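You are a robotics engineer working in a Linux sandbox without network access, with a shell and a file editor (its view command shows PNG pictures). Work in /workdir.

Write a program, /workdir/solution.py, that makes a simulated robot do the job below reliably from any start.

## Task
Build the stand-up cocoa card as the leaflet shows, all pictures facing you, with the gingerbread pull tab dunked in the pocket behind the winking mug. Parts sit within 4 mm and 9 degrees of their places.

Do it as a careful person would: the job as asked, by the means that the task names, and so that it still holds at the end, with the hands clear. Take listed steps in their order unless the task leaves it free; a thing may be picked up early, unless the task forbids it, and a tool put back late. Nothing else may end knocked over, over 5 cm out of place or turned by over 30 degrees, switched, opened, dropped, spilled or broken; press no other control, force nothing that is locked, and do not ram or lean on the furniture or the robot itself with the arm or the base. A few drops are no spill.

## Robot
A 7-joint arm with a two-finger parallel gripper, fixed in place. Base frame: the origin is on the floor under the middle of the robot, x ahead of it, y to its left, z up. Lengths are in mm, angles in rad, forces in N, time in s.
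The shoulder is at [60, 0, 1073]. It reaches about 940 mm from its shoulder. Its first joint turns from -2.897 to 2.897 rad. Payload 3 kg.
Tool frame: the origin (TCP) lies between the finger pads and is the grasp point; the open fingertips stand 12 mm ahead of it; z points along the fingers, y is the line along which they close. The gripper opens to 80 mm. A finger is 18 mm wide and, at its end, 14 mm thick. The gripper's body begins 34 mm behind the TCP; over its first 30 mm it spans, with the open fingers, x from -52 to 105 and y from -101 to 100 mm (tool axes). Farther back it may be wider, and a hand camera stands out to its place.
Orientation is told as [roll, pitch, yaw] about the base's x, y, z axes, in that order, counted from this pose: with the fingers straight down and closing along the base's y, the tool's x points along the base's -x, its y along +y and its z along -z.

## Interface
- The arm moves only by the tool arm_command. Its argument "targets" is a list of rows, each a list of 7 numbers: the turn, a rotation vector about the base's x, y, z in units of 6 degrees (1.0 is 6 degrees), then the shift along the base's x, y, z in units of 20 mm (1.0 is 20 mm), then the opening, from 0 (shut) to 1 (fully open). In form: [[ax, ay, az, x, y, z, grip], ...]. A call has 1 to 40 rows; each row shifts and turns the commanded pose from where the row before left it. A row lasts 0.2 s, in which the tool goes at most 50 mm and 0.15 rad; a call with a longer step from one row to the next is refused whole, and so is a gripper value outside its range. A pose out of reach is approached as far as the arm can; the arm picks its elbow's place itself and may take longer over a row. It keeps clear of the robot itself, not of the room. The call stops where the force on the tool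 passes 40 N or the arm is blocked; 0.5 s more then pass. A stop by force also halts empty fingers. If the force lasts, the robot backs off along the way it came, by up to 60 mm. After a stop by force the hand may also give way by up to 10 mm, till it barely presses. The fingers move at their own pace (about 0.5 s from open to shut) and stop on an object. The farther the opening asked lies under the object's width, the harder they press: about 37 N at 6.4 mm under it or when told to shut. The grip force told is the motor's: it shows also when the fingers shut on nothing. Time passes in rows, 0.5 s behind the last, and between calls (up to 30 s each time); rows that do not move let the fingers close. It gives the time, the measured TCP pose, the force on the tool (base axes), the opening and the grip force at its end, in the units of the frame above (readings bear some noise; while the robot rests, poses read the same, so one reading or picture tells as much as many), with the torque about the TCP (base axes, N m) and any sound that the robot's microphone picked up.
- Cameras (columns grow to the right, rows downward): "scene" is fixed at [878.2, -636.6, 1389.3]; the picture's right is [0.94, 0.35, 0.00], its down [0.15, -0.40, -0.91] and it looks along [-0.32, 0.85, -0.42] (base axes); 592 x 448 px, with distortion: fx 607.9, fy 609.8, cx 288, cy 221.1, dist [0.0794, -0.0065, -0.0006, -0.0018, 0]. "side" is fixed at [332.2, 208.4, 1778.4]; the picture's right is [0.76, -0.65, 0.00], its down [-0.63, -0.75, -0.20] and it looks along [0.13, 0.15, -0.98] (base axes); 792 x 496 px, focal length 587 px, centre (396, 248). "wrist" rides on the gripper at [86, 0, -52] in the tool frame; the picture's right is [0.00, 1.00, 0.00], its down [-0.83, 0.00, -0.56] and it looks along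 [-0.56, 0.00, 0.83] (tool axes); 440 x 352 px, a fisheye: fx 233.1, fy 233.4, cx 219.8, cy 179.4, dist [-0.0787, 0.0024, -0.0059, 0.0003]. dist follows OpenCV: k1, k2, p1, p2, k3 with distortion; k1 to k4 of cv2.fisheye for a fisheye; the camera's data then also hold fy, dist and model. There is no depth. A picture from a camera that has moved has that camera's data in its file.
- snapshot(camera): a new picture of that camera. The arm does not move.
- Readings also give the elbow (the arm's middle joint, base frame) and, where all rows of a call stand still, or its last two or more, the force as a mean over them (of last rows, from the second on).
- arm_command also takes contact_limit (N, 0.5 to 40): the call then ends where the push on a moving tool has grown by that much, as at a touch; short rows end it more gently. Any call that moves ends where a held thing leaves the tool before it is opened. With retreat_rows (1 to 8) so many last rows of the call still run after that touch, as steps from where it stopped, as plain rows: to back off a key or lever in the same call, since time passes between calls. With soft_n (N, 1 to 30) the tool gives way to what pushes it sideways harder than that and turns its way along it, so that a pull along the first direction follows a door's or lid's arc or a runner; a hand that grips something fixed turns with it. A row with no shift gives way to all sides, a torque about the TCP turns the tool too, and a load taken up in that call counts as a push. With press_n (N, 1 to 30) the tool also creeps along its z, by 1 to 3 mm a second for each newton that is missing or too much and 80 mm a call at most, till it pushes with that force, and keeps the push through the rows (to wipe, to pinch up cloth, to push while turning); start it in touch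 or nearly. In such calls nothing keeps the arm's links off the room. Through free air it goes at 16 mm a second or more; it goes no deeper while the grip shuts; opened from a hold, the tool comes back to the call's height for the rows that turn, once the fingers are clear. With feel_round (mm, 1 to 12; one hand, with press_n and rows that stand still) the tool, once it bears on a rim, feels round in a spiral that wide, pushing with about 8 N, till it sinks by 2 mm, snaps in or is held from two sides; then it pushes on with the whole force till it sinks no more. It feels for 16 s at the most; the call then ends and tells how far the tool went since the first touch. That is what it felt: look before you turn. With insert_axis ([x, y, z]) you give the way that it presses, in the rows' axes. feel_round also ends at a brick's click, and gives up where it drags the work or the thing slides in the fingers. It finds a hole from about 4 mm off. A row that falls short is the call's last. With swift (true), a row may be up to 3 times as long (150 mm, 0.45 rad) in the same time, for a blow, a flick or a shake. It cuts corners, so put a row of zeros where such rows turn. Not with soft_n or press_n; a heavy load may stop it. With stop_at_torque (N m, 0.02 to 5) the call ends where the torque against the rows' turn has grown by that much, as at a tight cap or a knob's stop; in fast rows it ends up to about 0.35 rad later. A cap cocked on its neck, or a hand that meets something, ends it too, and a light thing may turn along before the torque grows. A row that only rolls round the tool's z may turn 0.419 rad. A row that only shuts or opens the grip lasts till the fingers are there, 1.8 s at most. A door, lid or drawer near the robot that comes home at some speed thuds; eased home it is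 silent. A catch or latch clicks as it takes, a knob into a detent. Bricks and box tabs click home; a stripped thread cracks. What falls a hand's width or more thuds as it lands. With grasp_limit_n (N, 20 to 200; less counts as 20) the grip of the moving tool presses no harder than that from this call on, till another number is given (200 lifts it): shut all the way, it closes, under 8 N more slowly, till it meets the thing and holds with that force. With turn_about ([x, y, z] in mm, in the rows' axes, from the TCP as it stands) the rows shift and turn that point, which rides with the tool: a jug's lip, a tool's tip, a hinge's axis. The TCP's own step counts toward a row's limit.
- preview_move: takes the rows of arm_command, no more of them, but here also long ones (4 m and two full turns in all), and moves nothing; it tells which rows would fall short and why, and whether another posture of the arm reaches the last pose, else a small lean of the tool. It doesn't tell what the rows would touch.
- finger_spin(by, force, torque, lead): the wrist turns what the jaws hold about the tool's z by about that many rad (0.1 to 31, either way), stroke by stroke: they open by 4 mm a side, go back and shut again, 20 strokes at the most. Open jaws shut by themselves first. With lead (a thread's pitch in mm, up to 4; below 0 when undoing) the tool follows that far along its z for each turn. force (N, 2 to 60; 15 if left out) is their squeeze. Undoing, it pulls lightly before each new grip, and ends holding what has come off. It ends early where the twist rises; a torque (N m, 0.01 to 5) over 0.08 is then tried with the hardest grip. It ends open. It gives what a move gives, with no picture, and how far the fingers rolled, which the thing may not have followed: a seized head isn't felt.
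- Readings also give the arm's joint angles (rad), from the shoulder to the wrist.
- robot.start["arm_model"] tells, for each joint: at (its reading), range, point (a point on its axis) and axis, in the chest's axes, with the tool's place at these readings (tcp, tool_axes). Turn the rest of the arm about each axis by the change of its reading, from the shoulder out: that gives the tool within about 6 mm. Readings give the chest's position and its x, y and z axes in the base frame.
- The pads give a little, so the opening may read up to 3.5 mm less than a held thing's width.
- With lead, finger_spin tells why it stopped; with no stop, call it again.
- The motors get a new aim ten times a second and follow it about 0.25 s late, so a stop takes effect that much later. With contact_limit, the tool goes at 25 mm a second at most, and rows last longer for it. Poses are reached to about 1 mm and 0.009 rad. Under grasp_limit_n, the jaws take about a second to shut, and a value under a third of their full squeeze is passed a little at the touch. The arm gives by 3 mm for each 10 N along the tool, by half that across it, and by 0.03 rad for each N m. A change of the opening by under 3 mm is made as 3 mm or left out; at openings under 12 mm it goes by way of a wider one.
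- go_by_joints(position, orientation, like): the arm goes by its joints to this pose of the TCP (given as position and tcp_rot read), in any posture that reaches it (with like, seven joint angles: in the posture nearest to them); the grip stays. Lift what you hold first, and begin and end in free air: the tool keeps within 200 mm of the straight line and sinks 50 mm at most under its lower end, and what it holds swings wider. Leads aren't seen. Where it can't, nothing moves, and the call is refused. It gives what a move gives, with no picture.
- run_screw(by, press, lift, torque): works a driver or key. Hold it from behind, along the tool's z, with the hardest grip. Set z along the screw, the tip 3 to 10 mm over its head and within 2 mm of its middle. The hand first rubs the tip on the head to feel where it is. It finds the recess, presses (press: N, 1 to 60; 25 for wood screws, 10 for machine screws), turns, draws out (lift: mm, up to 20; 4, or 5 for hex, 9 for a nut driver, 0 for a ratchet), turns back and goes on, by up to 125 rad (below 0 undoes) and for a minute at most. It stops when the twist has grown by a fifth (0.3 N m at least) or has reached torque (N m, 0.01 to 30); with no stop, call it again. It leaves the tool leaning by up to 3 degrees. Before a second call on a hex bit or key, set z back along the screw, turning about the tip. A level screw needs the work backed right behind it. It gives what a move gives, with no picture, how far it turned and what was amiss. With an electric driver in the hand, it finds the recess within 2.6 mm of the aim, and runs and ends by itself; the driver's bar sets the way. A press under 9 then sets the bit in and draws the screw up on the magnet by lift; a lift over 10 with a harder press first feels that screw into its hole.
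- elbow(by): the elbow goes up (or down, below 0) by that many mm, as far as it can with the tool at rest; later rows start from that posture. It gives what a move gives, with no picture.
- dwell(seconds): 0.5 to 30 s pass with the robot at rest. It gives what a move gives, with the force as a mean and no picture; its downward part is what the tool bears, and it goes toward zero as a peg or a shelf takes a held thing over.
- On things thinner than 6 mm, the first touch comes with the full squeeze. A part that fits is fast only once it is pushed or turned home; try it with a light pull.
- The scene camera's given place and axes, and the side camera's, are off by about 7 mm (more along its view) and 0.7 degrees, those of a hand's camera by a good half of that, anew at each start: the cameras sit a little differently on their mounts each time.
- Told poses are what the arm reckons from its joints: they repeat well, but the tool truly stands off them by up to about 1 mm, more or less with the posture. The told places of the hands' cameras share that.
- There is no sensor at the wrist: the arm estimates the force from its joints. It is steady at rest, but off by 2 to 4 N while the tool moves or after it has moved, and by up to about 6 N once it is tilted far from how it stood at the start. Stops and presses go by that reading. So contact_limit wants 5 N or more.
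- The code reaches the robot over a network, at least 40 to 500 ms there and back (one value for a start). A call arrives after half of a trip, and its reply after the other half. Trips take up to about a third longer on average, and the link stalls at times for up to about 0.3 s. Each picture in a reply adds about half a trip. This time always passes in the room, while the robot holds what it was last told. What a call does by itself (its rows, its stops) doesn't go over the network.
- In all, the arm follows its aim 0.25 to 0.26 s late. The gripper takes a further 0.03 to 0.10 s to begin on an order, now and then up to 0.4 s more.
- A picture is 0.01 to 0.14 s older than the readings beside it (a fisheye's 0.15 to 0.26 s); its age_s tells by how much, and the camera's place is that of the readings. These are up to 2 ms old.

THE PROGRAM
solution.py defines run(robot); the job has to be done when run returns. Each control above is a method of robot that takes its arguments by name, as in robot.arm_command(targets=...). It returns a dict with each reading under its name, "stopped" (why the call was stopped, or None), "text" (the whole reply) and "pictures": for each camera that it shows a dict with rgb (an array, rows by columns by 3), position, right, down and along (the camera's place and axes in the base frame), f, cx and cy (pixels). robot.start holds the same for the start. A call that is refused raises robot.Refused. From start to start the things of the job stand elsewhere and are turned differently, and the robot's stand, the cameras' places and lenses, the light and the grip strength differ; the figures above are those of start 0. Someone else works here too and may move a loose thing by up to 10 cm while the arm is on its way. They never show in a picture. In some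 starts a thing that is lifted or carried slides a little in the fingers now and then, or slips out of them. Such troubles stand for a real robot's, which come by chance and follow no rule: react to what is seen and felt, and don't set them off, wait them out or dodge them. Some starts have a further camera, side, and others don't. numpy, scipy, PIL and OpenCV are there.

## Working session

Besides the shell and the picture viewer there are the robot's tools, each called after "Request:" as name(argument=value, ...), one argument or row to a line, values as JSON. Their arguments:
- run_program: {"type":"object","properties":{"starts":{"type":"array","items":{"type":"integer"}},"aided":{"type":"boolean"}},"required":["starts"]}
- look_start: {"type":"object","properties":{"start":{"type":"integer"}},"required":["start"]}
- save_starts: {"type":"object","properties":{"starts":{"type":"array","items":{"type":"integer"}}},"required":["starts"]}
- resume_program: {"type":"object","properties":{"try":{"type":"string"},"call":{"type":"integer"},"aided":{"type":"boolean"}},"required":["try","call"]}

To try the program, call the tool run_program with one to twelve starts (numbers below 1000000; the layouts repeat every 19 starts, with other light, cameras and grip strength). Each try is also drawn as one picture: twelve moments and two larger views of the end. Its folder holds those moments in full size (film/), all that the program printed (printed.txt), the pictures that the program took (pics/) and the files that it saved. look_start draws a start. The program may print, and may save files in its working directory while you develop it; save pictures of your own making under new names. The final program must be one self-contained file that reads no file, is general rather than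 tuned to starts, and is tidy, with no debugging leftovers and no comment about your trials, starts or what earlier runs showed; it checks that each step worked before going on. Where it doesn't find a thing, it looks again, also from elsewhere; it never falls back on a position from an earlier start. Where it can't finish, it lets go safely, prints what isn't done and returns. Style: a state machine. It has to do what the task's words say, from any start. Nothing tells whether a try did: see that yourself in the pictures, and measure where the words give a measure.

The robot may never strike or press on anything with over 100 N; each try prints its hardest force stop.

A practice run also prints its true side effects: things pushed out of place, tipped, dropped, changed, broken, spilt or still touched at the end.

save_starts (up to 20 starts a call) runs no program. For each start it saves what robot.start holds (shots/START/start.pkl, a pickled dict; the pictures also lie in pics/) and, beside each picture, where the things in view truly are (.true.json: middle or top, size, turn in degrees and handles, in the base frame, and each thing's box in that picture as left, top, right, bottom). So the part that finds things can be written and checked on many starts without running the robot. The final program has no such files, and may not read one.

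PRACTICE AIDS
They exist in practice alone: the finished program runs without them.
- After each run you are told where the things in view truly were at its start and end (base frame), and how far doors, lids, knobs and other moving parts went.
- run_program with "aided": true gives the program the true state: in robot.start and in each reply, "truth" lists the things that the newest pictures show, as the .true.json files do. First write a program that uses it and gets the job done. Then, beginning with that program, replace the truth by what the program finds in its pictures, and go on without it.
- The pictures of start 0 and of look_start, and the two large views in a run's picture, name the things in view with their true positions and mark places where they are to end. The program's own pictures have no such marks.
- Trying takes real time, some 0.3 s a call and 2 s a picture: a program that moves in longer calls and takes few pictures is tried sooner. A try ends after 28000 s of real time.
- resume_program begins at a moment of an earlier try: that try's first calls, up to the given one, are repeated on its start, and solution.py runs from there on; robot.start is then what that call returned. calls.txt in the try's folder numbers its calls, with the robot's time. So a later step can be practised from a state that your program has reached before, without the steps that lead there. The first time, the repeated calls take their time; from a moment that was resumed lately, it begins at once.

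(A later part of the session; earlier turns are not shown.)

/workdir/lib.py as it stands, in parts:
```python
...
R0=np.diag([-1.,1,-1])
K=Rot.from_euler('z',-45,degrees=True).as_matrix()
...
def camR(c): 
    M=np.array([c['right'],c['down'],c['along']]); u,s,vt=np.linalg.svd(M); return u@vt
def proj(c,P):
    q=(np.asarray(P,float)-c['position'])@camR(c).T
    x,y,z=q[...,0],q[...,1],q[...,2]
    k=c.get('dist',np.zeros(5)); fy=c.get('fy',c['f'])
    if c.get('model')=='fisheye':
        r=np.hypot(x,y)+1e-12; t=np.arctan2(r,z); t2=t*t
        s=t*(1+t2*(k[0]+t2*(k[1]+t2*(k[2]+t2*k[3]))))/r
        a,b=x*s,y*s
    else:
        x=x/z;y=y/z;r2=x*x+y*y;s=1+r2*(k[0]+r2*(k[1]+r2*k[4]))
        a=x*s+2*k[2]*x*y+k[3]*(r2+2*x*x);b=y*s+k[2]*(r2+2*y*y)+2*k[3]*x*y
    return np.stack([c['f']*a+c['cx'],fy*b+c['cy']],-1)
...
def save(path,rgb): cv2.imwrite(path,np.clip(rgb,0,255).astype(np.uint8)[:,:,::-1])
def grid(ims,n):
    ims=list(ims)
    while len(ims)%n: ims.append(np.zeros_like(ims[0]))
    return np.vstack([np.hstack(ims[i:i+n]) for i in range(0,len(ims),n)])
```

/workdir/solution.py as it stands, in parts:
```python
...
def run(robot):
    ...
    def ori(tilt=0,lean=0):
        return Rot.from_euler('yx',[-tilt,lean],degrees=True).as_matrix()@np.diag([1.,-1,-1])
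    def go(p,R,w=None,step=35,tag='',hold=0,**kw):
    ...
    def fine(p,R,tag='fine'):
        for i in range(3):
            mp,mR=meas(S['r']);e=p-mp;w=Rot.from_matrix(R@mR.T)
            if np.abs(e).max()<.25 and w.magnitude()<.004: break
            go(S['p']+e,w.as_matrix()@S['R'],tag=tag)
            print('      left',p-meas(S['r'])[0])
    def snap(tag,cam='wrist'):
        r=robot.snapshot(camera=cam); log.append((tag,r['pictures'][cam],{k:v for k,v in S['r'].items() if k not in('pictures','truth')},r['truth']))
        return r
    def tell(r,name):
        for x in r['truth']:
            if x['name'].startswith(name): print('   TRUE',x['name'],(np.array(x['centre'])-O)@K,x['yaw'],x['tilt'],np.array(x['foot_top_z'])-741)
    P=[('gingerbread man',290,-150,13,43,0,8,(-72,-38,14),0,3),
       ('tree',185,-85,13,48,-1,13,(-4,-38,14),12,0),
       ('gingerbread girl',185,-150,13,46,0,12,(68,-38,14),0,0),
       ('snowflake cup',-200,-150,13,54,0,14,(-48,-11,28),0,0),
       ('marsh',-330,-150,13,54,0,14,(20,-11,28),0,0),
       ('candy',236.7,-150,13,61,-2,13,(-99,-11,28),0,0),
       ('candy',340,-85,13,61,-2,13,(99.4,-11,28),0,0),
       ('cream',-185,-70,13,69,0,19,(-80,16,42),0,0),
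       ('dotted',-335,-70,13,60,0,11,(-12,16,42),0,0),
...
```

View /workdir/v/a.png

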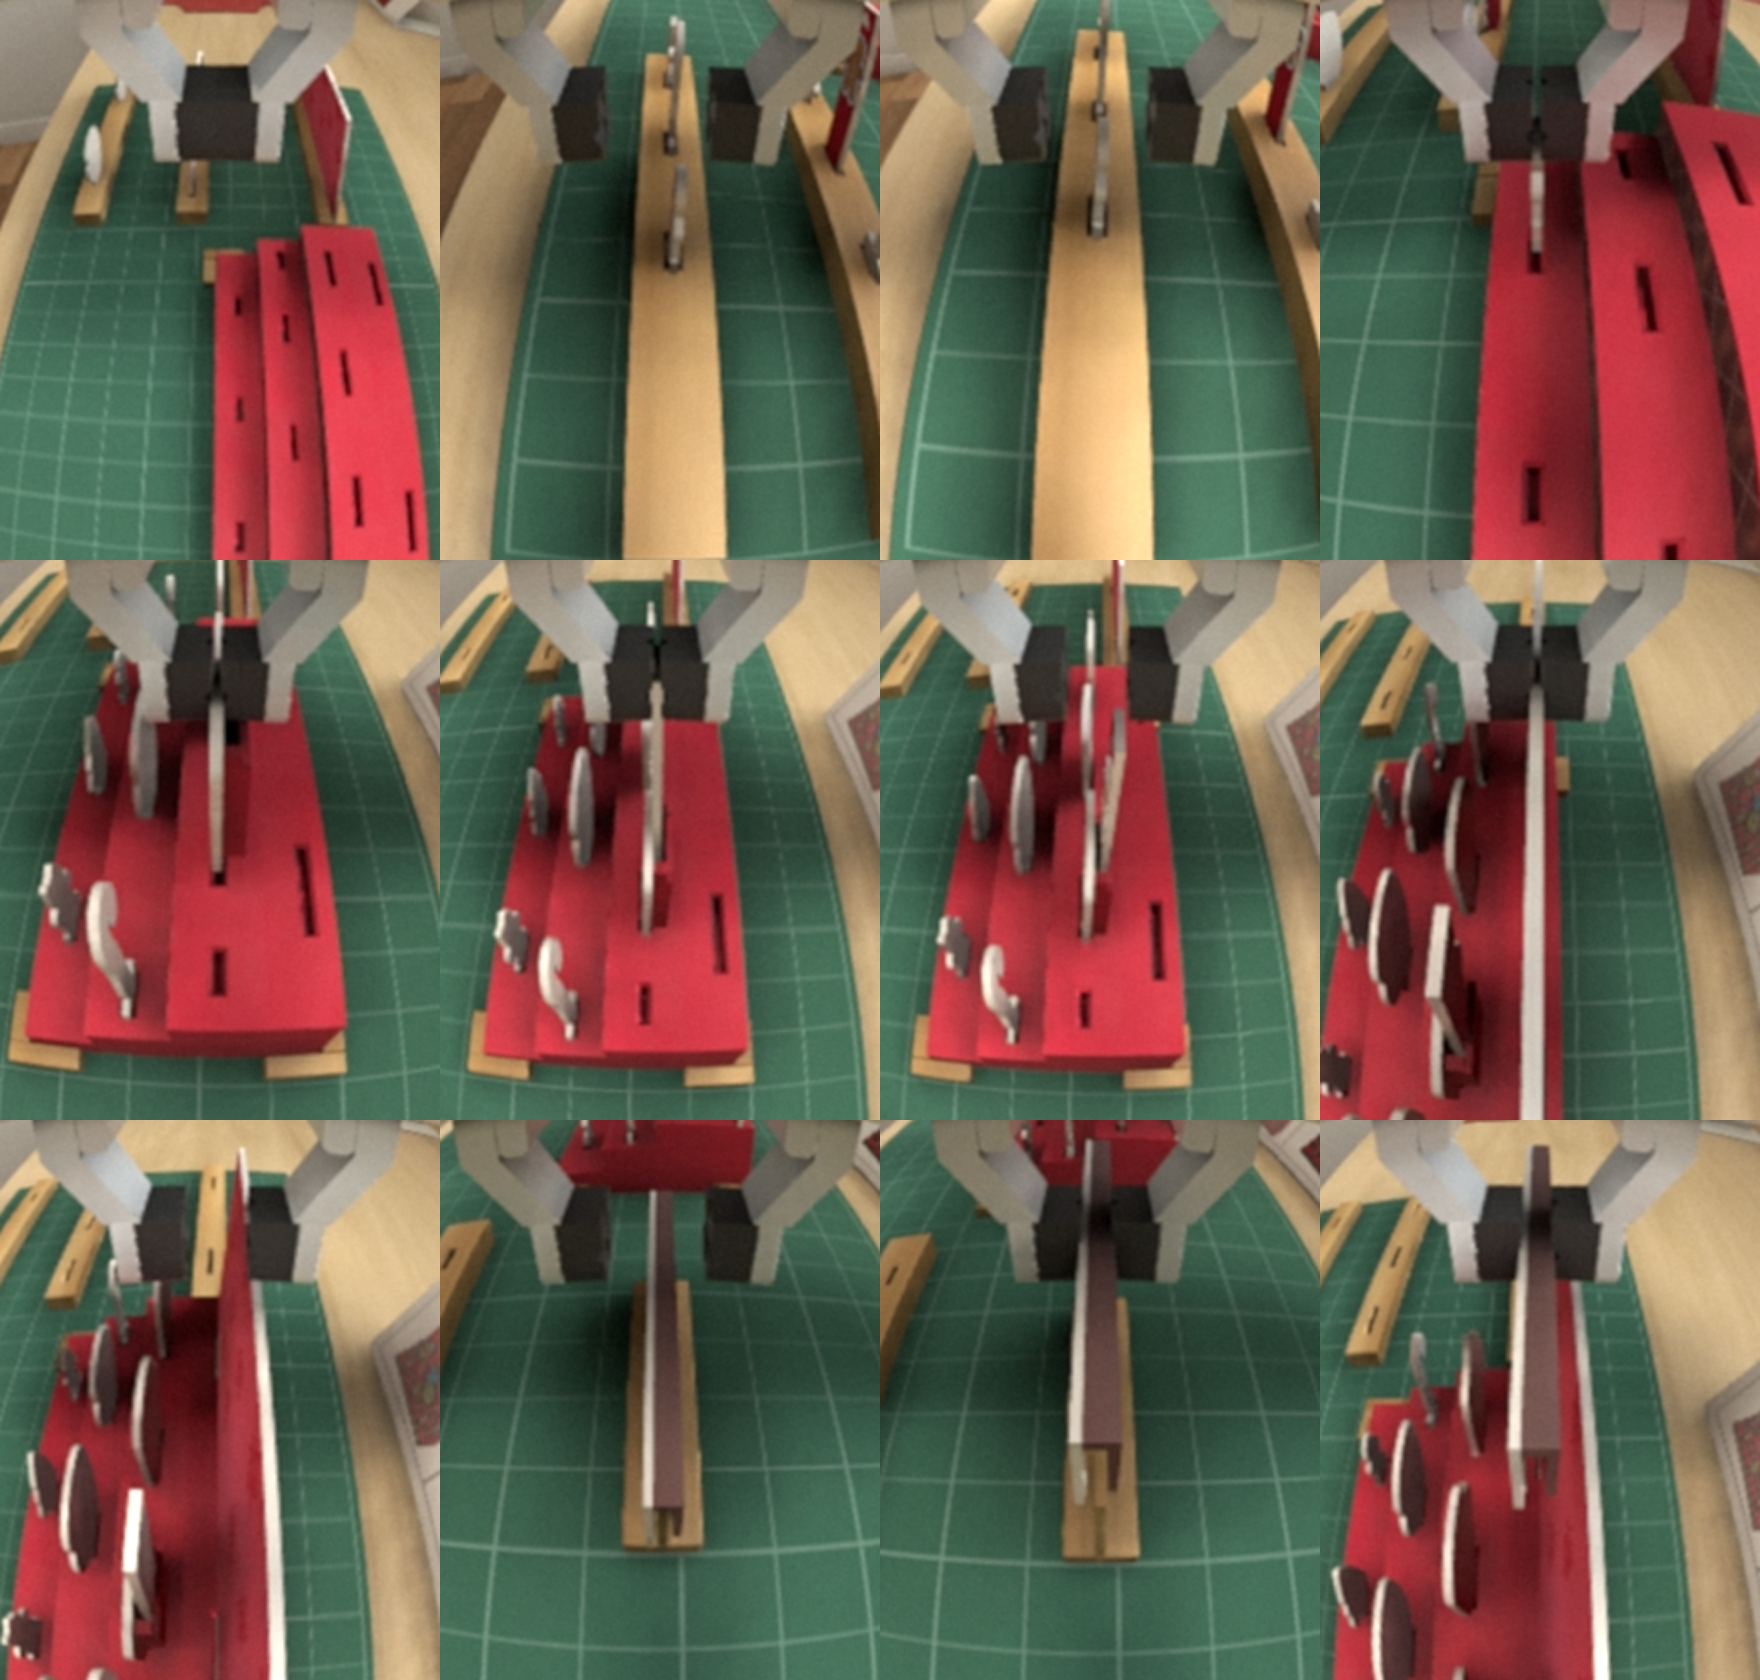

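```bash
cd /workdir; cut -c1-150 runs/005_start0/printed.txt | sed 's/None \[\]//' | awk '/=====/{n++} n==4||n==6' | grep -v "left\|over\|lift \|carry"; cp solution.py exp5.py; python3 - <<'E'
s=open('/workdir/exp5.py').read()
head=s[:s.index("    P=[('gingerbread man'")]
body='''
    S['g']=0
    R=ori()
    for dv,dz,lean,w in ((0,1,0,6),(-1,1,0,6),(-1.5,1.5,0,14),(0,0,0,6),(1,1,0,6)):
        print('---',dv,dz,lean,w)
        t=np.array([0,42.5+dv,131+dz])
        go(t+[0,0,4],R,step=3);fine(t+[0,0,4],R);go(S['p']-[0,0,4],S['R'],step=1,contact_limit=6)
        tell(snap('a'),'snowflake back')
        go(S['p'],S['R'],w,hold=3,tag='open');tell(snap('a'),'snowflake back')
        go(S['p'],S['R'],22,hold=6,tag='open');tell(snap('a'),'snowflake back')
        go(S['p'],S['R'],0,hold=3,tag='shut');tell(snap('a'),'snowflake back')
'''
open('/workdir/solution.py','w').write(head+body)
E
```

```text
===== snowflake cup
 128.7 down     [-200. -153.   52.] err [1.02 0.17 0.2 ] [ 0.    0.   -0.13] F [ 0.35 -0.35  0.4 ] w 21.7 0.0 
 129.8 in       [-200. -150.   52.] err [ 1.16 -0.14  0.2 ] [ 0.    0.   -0.13] F [ 1.13 -0.57  0.6 ] w 21.7 0.1 
 130.9 fine     [-201.16 -149.86   51.8 ] err [1.62 0.   0.2 ] [ 0.    0.   -0.25] F [ 1.2  -0.35  0.4 ] w 21.7 0.1 
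 132.0 fine     [-201.62 -150.     51.8 ] err [ 0.73 -0.35  0.5 ] [0.   0.   0.14] F [-0.07 -0.35  0.3 ] w 21.7 0.1 
 133.1 fine     [-200.73 -149.65   51.5 ] err [1.12 0.01 0.6 ] [0.   0.   0.01] F [-0.14 -0.    0.8 ] w 21.7 0.1 
 136.0 shut     [-200.73 -149.65   51.5 ] err [1.12 0.01 0.6 ] [0.   0.   0.01] F [-0.14 -0.14  0.9 ] w 1.9 22.7 
   TRUE snowflake cup cutout [-199.69 -149.29   29.  ] -45.0 0 [ 3. 54.]
   TRUE snowflake cup cutout [-198.27 -150.71  121.  ] -45.0 0 [ 96. 146.]
 145.5 fine     [-48.84 -10.95  82.  ] err [1.68 0.04 1.  ] [ 0.    0.   -0.25] F [ 0.64  0.07 -0.8 ] w 1.9 22.8 
 146.6 fine     [-49.68 -11.04  82.  ] err [ 1.52 -0.58  0.2 ] [0.   0.   0.14] F [-0.21 -0.78 -0.3 ] w 1.9 22.7 
 147.8 fine     [-49.52 -10.42  82.8 ] err [ 1.09 -0.21  0.6 ] [0.   0.   0.07] F [ 0.   -0.85 -0.1 ] w 1.9 23.2 
   TRUE snowflake cup cutout [-48.36 -10.7   60.  ] -45.0 0 [35. 85.]
 150.4 insert   [-49.52 -10.42  67.3 ] err [1.44 0.29 8.9 ] [0.   0.   0.07] F [-0.14 -1.41  0.2 ] w 1.9 22.6 stopped in row 6: the force on the tool 
   TRUE snowflake cup cutout [-48.36 -10.7   53.  ] -45.0 0 [27. 78.]
 152.9 open     [-48.08 -10.13  76.2 ] err [0. 0. 0.] [-0.06  0.    0.  ] F [-0.21 -1.06 -0.1 ] w 13.9 0.2 
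 154.4 off      [-48.08 -10.13  98.2 ] err [-0.42 -0.99 -0.9 ] [-0.06  0.    0.  ] F [ 0.14  0.14 -0.4 ] w 13.9 0.0 
   TRUE snowflake cup cutout [-47.66 -11.41  44.  ] -45.0 0 [18. 69.]
 156.3 up       [-48. -11. 165.] err [-0.86 -0.9   0.1 ] [-0.06  0.   -0.07] F [ 0.   -0.57  0.5 ] w 13.9 0.0 
===== candy
 198.6 down     [ 234.7 -153.    60. ] err [ 0.06 -1.1  -0.5 ] [ 0.11 -0.11 -0.18] F [ 0.99 -0.57  2.  ] w 22.0 0.0 
 199.7 in       [ 234.7 -150.    60. ] err [-0.01 -1.2  -0.2 ] [ 0.11 -0.11 -0.18] F [ 0.57 -0.57  0.5 ] w 22.0 0.0 
 200.8 fine     [ 234.71 -148.8    60.2 ] err [-0.09 -1.2  -0.1 ] [-0.17 -0.    0.15] F [ 0.78 -0.07 -0.5 ] w 22.0 0.0 
 201.9 fine     [ 234.79 -148.8    60.1 ] err [-0.17 -1.48  0.  ] [ 0.11 -0.23 -0.15] F [ 0.64 -0.64 -0.2 ] w 22.0 0.0 
 203.0 fine     [ 234.87 -148.52   60.  ] err [ 0.25 -0.84  0.1 ] [-0.06 -0.23  0.07] F [ 1.06 -0.49 -0.2 ] w 22.0 0.0 
 206.1 shut     [ 234.87 -148.52   60.  ] err [ 0.17 -1.05  0.2 ] [-0.06 -0.23  0.07] F [ 0.99 -0.71 -0.1 ] w 1.9 23.0 
   TRUE candy cane cutout [338.42 -84.94  32.  ] -45.0 0 [ 3. 61.]
   TRUE candy cane cutout [ 235.19 -150.     32.  ] -45.0 0 [ 3. 61.]
   TRUE candy cane cutout [338.42 -84.94  32.  ] -45.0 0 [ 3. 61.]
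   TRUE candy cane cutout [ 234.48 -150.71  124.  ] -45.0 0 [ 95. 153.]
 216.6 fine     [-101.31  -10.45   91.4 ] err [ 0.62 -1.09 -0.5 ] [ 0.   -0.23  0.21] F [ 0.07 -0.78  0.  ] w 1.6 22.6 
 217.7 fine     [-101.62   -9.91   91.5 ] err [ 0.58 -1.    0.  ] [-0.   -0.34 -0.21] F [ 0.07 -0.21  0.3 ] w 1.6 22.0 
 218.8 fine     [-101.58  -10.     91.  ] err [ 0.39 -0.92 -0.4 ] [ 0.17  0.06 -0.1 ] F [-0.07 -0.07  0.2 ] w 1.6 22.3 
   TRUE candy cane cutout [338.42 -84.94  32.  ] -45.0 0 [ 3. 61.]
   TRUE candy cane cutout [-101.4    -9.99   60.  ] -44.0 1 [31. 89.]
 221.2 insert   [-101.58  -10.     75.5 ] err [ 0.81 -0.35 11.5 ] [ 0.17  0.06 -0.1 ] F [-0.35 -1.34  0.1 ] w 1.6 22.2 stopped in row 4: the force on 
   TRUE candy cane cutout [338.42 -84.94  32.  ] -45.0 0 [ 3. 61.]
   TRUE candy cane cutout [-101.4    -9.99   56.  ] -44.0 1 [27. 85.]
 223.7 open     [-100.76  -10.34   87.  ] err [ 0.   -0.57 -0.2 ] [0. 0. 0.] F [ 0.   -1.13 -0.1 ] w 13.6 0.1 
 225.2 off      [-100.76  -10.34  108.  ] err [-0.07 -0.49 -0.5 ] [0. 0. 0.] F [ 1.13  0.42 -0.5 ] w 13.6 0.1 
   TRUE candy cane cutout [338.42 -84.94  32.  ] -45.0 0 [ 3. 61.]
   TRUE candy cane cutout [-98.57 -11.41  47.  ] -44.0 0 [18. 76.]
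 227.1 up       [-101.  -11.  165.] err [-0.47 -0.33 -0.2 ] [-0.11 -0.11  0.1 ] F [ 0.64 -0.92  0.6 ] w 13.6 0.1 
```

Request:
resume_program(
  try="005_start0",
  call=336,
  aided=true,
)

```text
start 0: the program ran to its end; ended at 538 s after 60 calls; force stops 0; side effects: sc sky is still touched; picture: runs/006_start0/film.png
truly, at the start (base frame, mm): gingerbread man cutout middle [622.0, 170.0, 764.0], turned -45.0 degrees; tree biscuit cutout middle [595.0, 289.0, 767.0], turned -45.0 degrees; gingerbread girl cutout middle [548.0, 244.0, 766.0], turned -45.0 degrees; candy cane cutout middle [702.0, 182.0, 773.0], turned -45.0 degrees; snowflake cup cutout middle [275.0, 517.0, 770.0], turned -45.0 degrees; marshmallow cup cutout middle [183.0, 609.0, 770.0], turned -45.0 degrees; candy cane cutout middle [583.0, 209.0, 773.0], turned -45.0 degrees; cream topped mug cutout middle [340.0, 565.0, 777.0], turned -45.0 degrees; dotted mug cutout middle [234.0, 671.0, 773.0], turned -45.0 degrees; winking mug cutout middle [292.0, 619.0, 773.0], turned -45.0 degrees; speech bubble cutout middle [668.0, 216.0, 784.0], turned -45.0 degrees; gingerbread pull tab middle [629.0, 252.0, 784.0], turned -45.0 degrees; snowflake backdrop middle [362.0, 687.0, 795.0], turned -45.0 degrees; folded greeting banner middle [704.0, 308.0, 773.0], turned -45.0 degrees
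truly, at the end (base frame, mm): gingerbread man cutout middle [446.0, 505.0, 765.0], turned -45.0 degrees; tree biscuit cutout middle [494.0, 456.0, 768.0], turned -45.0 degrees; gingerbread girl cutout middle [544.0, 406.0, 767.0], turned -45.0 degrees; candy cane cutout middle [584.0, 405.0, 788.0], turned -45.0 degrees; snowflake cup cutout middle [481.0, 507.0, 785.0], turned -45.0 degrees; marshmallow cup cutout middle [529.0, 460.0, 785.0], turned -45.0 degrees; candy cane cutout middle [445.0, 544.0, 788.0], turned -44.0 degrees; cream topped mug cutout middle [475.0, 551.0, 806.0], turned -45.0 degrees; dotted mug cutout middle [523.0, 503.0, 802.0], turned -45.0 degrees; winking mug cutout middle [574.0, 459.0, 802.0], turned -45.0 degrees; speech bubble cutout middle [603.0, 424.0, 813.0], turned -45.0 degrees; gingerbread pull tab middle [578.0, 458.0, 829.0], turned -45.0 degrees; snowflake backdrop middle [554.0, 511.0, 824.0], turned -45.0 degrees; folded greeting banner middle [704.0, 308.0, 773.0], turned -45.0 degrees; stepped card base middle [523.0, 481.0, 762.0], turned -45.0 degrees; green project board middle [495.0, 453.0, 755.0], turned -45.0 degrees
129.  ] err [-1.55  1.74  8.  ] [ 0.34 -0.17 -0.16] F [-2.12 -0.57 13.9 ] w 1.6 23.1 None []
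      left [ 0.35 -1.04 -2.  ]
 512.8          [  1.2   41.79 125.  ] err [-1.62  1.81 11.9 ] [ 0.52 -0.17 -0.16] F [ 0.28 -1.13  1.  ] w 1.6 23.1 stopped in row 5: the force on the tool changed by as much as was asked; the commanded pose now lies on the row's line, as far along as the tool got []
   TRUE snowflake backdrop [ 0.43 43.75 83.  ] -45.0 1 [ 32. 134.]
 515.3 open     [ -0.42  43.61 136.9 ] err [ 0.21  1.2  -0.4 ] [0. 0. 0.] F [ 0.07 -0.35  1.1 ] w 5.3 0.1 None []
   TRUE snowflake backdrop [ 0.43 43.75 83.  ] -45.0 0 [ 32. 134.]
 518.4 open     [ -0.42  43.61 136.9 ] err [ 0.21  1.2  -0.5 ] [0. 0. 0.] F [ 0.07 -0.35  1.2 ] w 22.3 0.1 None []
   TRUE snowflake backdrop [ 0.43 46.58 83.  ] -45.0 6 [ 33. 134.]
 521.3 shut     [ -0.42  43.61 136.9 ] err [ 0.21  0.92 -0.4 ] [-0.17 -0.   -0.  ] F [ 0.14 -0.85  1.2 ] w 1.6 22.8 None []
   TRUE snowflake backdrop [ 0.43 43.75 83.  ] -45.0 1 [ 32. 134.]
--- 1 1 0 6
 523.0          [  0.   43.5 136. ] err [-0.21  1.03  0.5 ] [ 0.29 -0.11  0.1 ] F [ 0.21 -0.78  3.5 ] w 1.6 23.4 None []
 524.1 fine     [  0.21  42.47 135.5 ] err [-0.42  0.92  1.3 ] [ 0.17 -0.11  0.21] F [-0.49 -0.21  4.7 ] w 1.6 22.5 None []
      left [ 0.21  0.1  -0.8 ]
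 525.2 fine     [  0.42  42.58 134.7 ] err [-0.63  0.82  2.1 ] [ 0.06 -0.11  0.31] F [-0.57 -0.28  4.7 ] w 1.6 23.0 None []
      left [ 0.21  0.1  -0.8 ]
 526.3 fine     [  0.63  42.68 133.9 ] err [-0.77  0.64  2.9 ] [ 0.06 -0.12  0.13] F [-0.92 -0.21  6.  ] w 1.6 22.8 None []
      left [ 0.14  0.18 -0.8 ]
 528.4          [  0.63  42.68 129.9 ] err [-0.77  1.07  6.8 ] [ 0.17 -0.12  0.13] F [ 0.35 -0.64  0.8 ] w 1.6 23.6 stopped in row 5: the force on the tool changed by as much as was asked; the commanded pose now lies on the row's line, as far along as the tool got []
   TRUE snowflake backdrop [ 0.43 43.75 83.  ] -45.0 0 [ 32. 134.]
 530.9 open     [ -0.14  43.75 136.7 ] err [ 1.2  -0.49  0.  ] [0. 0. 0.] F [ 0.21 -0.07  0.5 ] w 5.3 0.0 None []
   TRUE snowflake backdrop [ 1.13 43.04 83.  ] -45.0 0 [ 32. 134.]
 534.0 open     [ -0.14  43.75 136.7 ] err [ 1.2  -0.49  0.  ] [0. 0. 0.] F [ 0.21 -0.07  0.4 ] w 22.3 0.0 None []
   TRUE snowflake backdrop [ 1.13 43.04 83.  ] -45.0 0 [ 32. 134.]
 537.4 shut     [ -0.14  43.75 136.7 ] err [ 1.13 -0.57  0.  ] [-0.   -0.    0.06] F [ 0.28 -0.28  0.4 ] w 1.6 22.7 None []
   TRUE snowflake backdrop [ 1.13 43.04 83.  ] -45.0 0 [ 32. 134.]
```

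```bash
cd /workdir; cut -c1-130 runs/006_start0/printed.txt | sed 's/None \[\]//' | grep -v "left\|fine"
```

```text
--- 0 1 0 6
 459.5          [  0.   42.5 136. ] err [ 0.43 -0.02  1.  ] [ 0.    0.11 -0.18] F [ 1.7  -1.13  1.6 ] w 1.6 22.2 
 465.4          [ -1.42  42.86 129.2 ] err [ 1.07 -0.17  7.5 ] [ 0.52 -0.11  0.13] F [3.25 0.14 0.6 ] w 1.6 21.8 stopped in row 5:
   TRUE snowflake backdrop [-0.28 43.04 83.  ] -45.0 0 [ 32. 134.]
 467.9 open     [ -0.35  42.69 136.7 ] err [-1.41 -0.42  0.1 ] [-0.46  0.23  0.  ] F [1.34 0.07 0.2 ] w 5.3 0.0 
   TRUE snowflake backdrop [ 0.43 42.33 83.  ] -45.0 1 [ 32. 134.]
 471.0 open     [ -0.35  42.69 136.7 ] err [-1.48 -0.35  0.2 ] [-0.69 -0.29 -0.  ] F [1.56 0.85 0.3 ] w 22.3 0.0 
   TRUE snowflake backdrop [-0.28 38.8  83.  ] -45.0 6 [ 33. 134.]
 474.1 shut     [ -0.35  42.69 136.7 ] err [-1.13 -0.57  0.1 ] [-0.46  0.11 -0.11] F [0.92 1.34 1.1 ] w 1.6 23.1 
   TRUE snowflake backdrop [ 0.43 42.33 83.  ] -45.0 0 [ 32. 134.]
--- -1 1 0 6
 475.8          [  0.   41.5 136. ] err [-1.27 -0.72  0.7 ] [-0.17  0.   -0.41] F [-0.49  0.78  3.2 ] w 1.6 22.2 
 481.5          [  1.41  41.26 130.3 ] err [-1.41  0.51  6.2 ] [-0.34  0.   -0.1 ] F [-0.49  0.78  1.7 ] w 1.6 22.7 stopped in row
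   TRUE snowflake backdrop [ 1.13 41.63 83.  ] -45.0 0 [ 32. 134.]
 483.9 open     [  0.    41.77 136.5 ] err [ 0.57 -1.41  0.2 ] [0. 0. 0.] F [0.07 1.06 1.7 ] w 5.3 0.0 
   TRUE snowflake backdrop [ 1.84 40.92 83.  ] -45.0 2 [ 33. 134.]
 487.1 open     [  0.    41.77 136.5 ] err [ 0.57 -1.41  0.2 ] [0. 0. 0.] F [-0.    0.99  1.7 ] w 22.3 0.0 
   TRUE snowflake backdrop [ 1.84 40.92 83.  ] -45.0 2 [ 33. 134.]
 489.9 shut     [  0.    41.77 136.5 ] err [ 0.49 -1.2   0.2 ] [ 0.06  0.   -0.  ] F [0.07 1.2  1.7 ] w 1.6 22.5 
   TRUE snowflake backdrop [ 1.13 41.63 83.  ] -45.0 1 [ 32. 134.]
--- -1.5 1.5 0 14
 491.6          [  0.   41.  136.5] err [ 0.5  -0.43  0.2 ] [ 0.17 -0.   -0.01] F [-0.07  1.34  1.7 ] w 1.6 22.6 
 497.2          [ -1.    41.52 131.7 ] err [ 0.43 -0.88  5.3 ] [-0.12  0.11  0.01] F [1.48 0.49 2.1 ] w 1.6 22.7 stopped in row 5:
   TRUE snowflake backdrop [ 0.43 40.92 83.  ] -45.0 1 [ 32. 134.]
 499.7 open     [ -0.56  40.64 137.  ] err [-0.    0.42 -0.3 ] [0. 0. 0.] F [0.92 0.21 1.3 ] w 13.6 0.1 
   TRUE snowflake backdrop [ 0.43 42.33 83.  ] -45.0 0 [ 32. 134.]
 502.6 open     [ -0.56  40.64 137.  ] err [-0.    0.42 -0.3 ] [0. 0. 0.] F [0.99 0.28 1.2 ] w 21.7 0.0 
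   TRUE snowflake backdrop [ 0.43 42.33 83.  ] -45.0 0 [ 32. 134.]
 505.5 shut     [ -0.56  40.64 137.  ] err [ 0.07  0.49 -0.3 ] [0. 0. 0.] F [0.99 0.57 1.2 ] w 1.6 23.8 
   TRUE snowflake backdrop [-0.28 41.63 83.  ] -45.0 1 [ 32. 134.]
--- 0 0 0 6
 507.2          [  0.   42.5 135. ] err [-0.42  0.4   2.  ] [ 0.    0.   -0.18] F [-0.42  0.14  4.1 ] w 1.6 22.1 
 512.8          [  1.2   41.79 125.  ] err [-1.62  1.81 11.9 ] [ 0.52 -0.17 -0.16] F [ 0.28 -1.13  1.  ] w 1.6 23.1 stopped in row
   TRUE snowflake backdrop [ 0.43 43.75 83.  ] -45.0 1 [ 32. 134.]
 515.3 open     [ -0.42  43.61 136.9 ] err [ 0.21  1.2  -0.4 ] [0. 0. 0.] F [ 0.07 -0.35  1.1 ] w 5.3 0.1 
   TRUE snowflake backdrop [ 0.43 43.75 83.  ] -45.0 0 [ 32. 134.]
 518.4 open     [ -0.42  43.61 136.9 ] err [ 0.21  1.2  -0.5 ] [0. 0. 0.] F [ 0.07 -0.35  1.2 ] w 22.3 0.1 
   TRUE snowflake backdrop [ 0.43 46.58 83.  ] -45.0 6 [ 33. 134.]
 521.3 shut     [ -0.42  43.61 136.9 ] err [ 0.21  0.92 -0.4 ] [-0.17 -0.   -0.  ] F [ 0.14 -0.85  1.2 ] w 1.6 22.8 
   TRUE snowflake backdrop [ 0.43 43.75 83.  ] -45.0 1 [ 32. 134.]
--- 1 1 0 6
 523.0          [  0.   43.5 136. ] err [-0.21  1.03  0.5 ] [ 0.29 -0.11  0.1 ] F [ 0.21 -0.78  3.5 ] w 1.6 23.4 
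 528.4          [  0.63  42.68 129.9 ] err [-0.77  1.07  6.8 ] [ 0.17 -0.12  0.13] F [ 0.35 -0.64  0.8 ] w 1.6 23.6 stopped in row
   TRUE snowflake backdrop [ 0.43 43.75 83.  ] -45.0 0 [ 32. 134.]
 530.9 open     [ -0.14  43.75 136.7 ] err [ 1.2  -0.49  0.  ] [0. 0. 0.] F [ 0.21 -0.07  0.5 ] w 5.3 0.0 
   TRUE snowflake backdrop [ 1.13 43.04 83.  ] -45.0 0 [ 32. 134.]
 534.0 open     [ -0.14  43.75 136.7 ] err [ 1.2  -0.49  0.  ] [0. 0. 0.] F [ 0.21 -0.07  0.4 ] w 22.3 0.0 
   TRUE snowflake backdrop [ 1.13 43.04 83.  ] -45.0 0 [ 32. 134.]
 537.4 shut     [ -0.14  43.75 136.7 ] err [ 1.13 -0.57  0.  ] [-0.   -0.    0.06] F [ 0.28 -0.28  0.4 ] w 1.6 22.7 
   TRUE snowflake backdrop [ 1.13 43.04 83.  ] -45.0 0 [ 32. 134.]
```

```bash
cd /workdir; cat > t6.py <<'E'
from lib import *
L=pickle.load(open('runs/005_start0/log.pkl','rb'))
O=np.array([522.99,481.14,741.])+K@[-.32,0,0]
for t,c,r,tr in L:
    w=t.split()
    if w[-1] in('shut','lifted','above','in'):
        name=' '.join(w[:-1]).replace('banner','folded')
        p=(np.array(r['position'])-O)@K
        xs=[x for x in tr if x['name'].startswith(name)]
        if not xs: continue
        x=min(xs,key=lambda x:np.linalg.norm(np.array(x['centre'])-r['position']))
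        print('%-26s'%t,(np.array(x['centre'])-O)@K-p,x['tilt'],end='\n' if w[-1]=='in' else ' | ') if w[-1]=='shut' else print((np.array(x['centre'])-O)@K-p,x['tilt'],end='\n' if w[-1]=='in' else ' | ')
E
python3 t6.py
```

```text
gingerbread man shut       [  0.99   1.27 -24.5 ] 3 | [  0.49   0.21 -24.6 ] 0 | [  1.06   0.07 -24.4 ] 0 | [  0.92  -0.21 -24.1 ] 0
tree shut                  [  3.46   0.21 -21.5 ] 0 | [  3.54   0.85 -20.7 ] 1 | [  3.46  -0.21 -21.6 ] 1 | [  3.46  -0.21 -21.4 ] 1
gingerbread girl shut      [  1.34   0.35 -21.3 ] 1 | [  1.48   0.49 -20.9 ] 1 | [  1.13   0.42 -21.1 ] 1 | [  1.27   0.28 -21.6 ] 1
snowflake cup shut         [ -0.07   0.35 -23.1 ] 0 | [ -0.07   0.07 -23.6 ] 0 | [  0.07  -0.07 -23.4 ] 0 | [ -0.28  -0.57 -23.2 ] 0
marsh shut                 [  0.     0.71 -23.4 ] 0 | [ -0.28   1.13 -23.2 ] 0 | [  0.35  -0.07 -23.1 ] 0 | [ -0.42   0.57 -23.  ] 0
candy shut                 [  0.14  -0.42 -28.2 ] 0 | [  0.14   0.71 -27.9 ] 0 | [ -0.21   0.92 -30.6 ] 1 | [ -0.64   0.35 -31.  ] 1
candy shut                 [ -0.35   0.07 -27.6 ] 0 | [ -0.07   0.78 -26.3 ] 1 | [ -0.07  -0.35 -27.4 ] 0 | [ -0.35  -0.21 -26.8 ] 0
cream shut                 [ -2.83  -0.71 -26.  ] 0 | [ -3.18   0.07 -25.3 ] 0 | [ -2.19   0.07 -26.1 ] 0 | [ -2.69   0.85 -26.  ] 0
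dotted shut                [ -2.76  -0.07 -28.8 ] 0 | [ -2.4    0.57 -29.9 ] 0 | [ -2.33   0.35 -29.8 ] 1 | [ -2.33   0.21 -28.9 ] 0
winking shut               [ -2.55   3.54 -34.  ] 0 | [ -2.05   3.32 -33.5 ] 0 | [ -1.34   3.18 -33.6 ] 0 | [ -2.26   3.54 -33.8 ] 0
gingerbread pull shut      [  0.     0.14 -39.7 ] 0 | [  1.13   0.28 -38.9 ] 0 | [  0.28   0.28 -40.1 ] 0 | [  0.07  -0.49 -39.7 ] 0
speech shut                [  0.92   0.21 -38.8 ] 0 | [  1.34   0.21 -38.5 ] 0 | [  0.49   0.64 -38.2 ] 0 | [  0.49  -0.35 -38.8 ] 0
snowflake back shut        [ -0.07   1.2  -49.2 ] 1 | [  0.64  -0.07 -52.1 ] 0 | [ -0.07   0.49 -54.2 ] 0 | [ -0.21  -0.07 -53.9 ] 0
banner shut                [ 0.07 -0.07 -9.9 ] 0 | [ 0.35  0.49 -9.2 ] 1 | [ -0.28   0.   -11.8 ] 0 | 
```

```bash
cd /workdir; python3 - <<'E'
from lib import *
ims=[]
for s in range(19):
    st=pickle.load(open(f'shots/{s}/start.pkl','rb'));c=st['pictures']['wrist']
    R=Rot.from_euler('xyz',st['tcp_rot']).as_matrix()@R0
    print(s,(c['position']-st['position'])@R,Rot.from_matrix(camR(c)@R).as_rotvec()*1000,c['age_s'])
    if s<12: ims.append(cv2.resize(c['rgb'][225:345,50:390],None,fx=1.7,fy=1.7,interpolation=cv2.INTER_CUBIC))
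L=pickle.load(open('runs/005_start0/log.pkl','rb'))
a=grid(ims,3)
b=np.hstack([cv2.resize(L[0][1]['rgb'][230:330,50:170],None,fx=7,fy=7,interpolation=cv2.INTER_CUBIC),cv2.resize(L[2][1]['rgb'][230:330,160:280],None,fx=7,fy=7,interpolation=cv2.INTER_CUBIC)])*1.4
b=np.pad(b,((0,0),(0,a.shape[1]-b.shape[1]),(0,0)))
save('v/a.png',np.vstack([a,b]))
E
```

```text
0 [ 86.8   0.3 -52.3] [  468.66   467.17 -1519.4 ] 0.174
1 [ 86.     0.52 -52.3 ] [  468.78   468.53 -1521.33] 0.226
2 [ 86.3   -0.63 -52.37] [  466.69   467.46 -1520.38] 0.179
3 [ 86.7   -0.47 -52.07] [  466.97   466.18 -1520.48] 0.18
4 [ 86.1   0.4 -52.4] [  468.34   468.41 -1519.46] 0.157
5 [ 86.8   0.4 -52.4] [  469.47   469.12 -1517.76] 0.168
6 [ 86.7   0.5 -52.4] [  468.36   468.03 -1518.7 ] 0.208
7 [ 86.3   0.6 -52.2] [  468.2    468.76 -1519.39] 0.173
8 [ 86.    -0.63 -52.1 ] [  467.66   466.35 -1521.3 ] 0.182
9 [ 86.4  -0.5 -52.1] [  467.69   467.11 -1520.23] 0.189
10 [ 86.6  -0.5 -52. ] [  466.07   468.58 -1519.16] 0.19
11 [ 86.1    0.42 -52.07] [  469.8    467.68 -1519.69] 0.192
12 [ 86.9   0.1 -52.1] [  467.65   466.6  -1521.14] 0.2
13 [ 87.   -0.1 -52.2] [  468.39   467.63 -1520.24] 0.229
14 [ 87.     0.1  -52.33] [  466.57   467.4  -1520.25] 0.207
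15 [ 85.6   0.1 -52.2] [  467.3    468.2  -1520.29] 0.228
16 [ 86.6   -0.57 -51.9 ] [  467.38   467.68 -1520.98] 0.214
17 [ 86.   -0.1 -51.9] [  468.13   467.05 -1519.54] 0.198
18 [ 86.5    0.4  -52.23] [  468.39   468.9  -1519.52] 0.171
```

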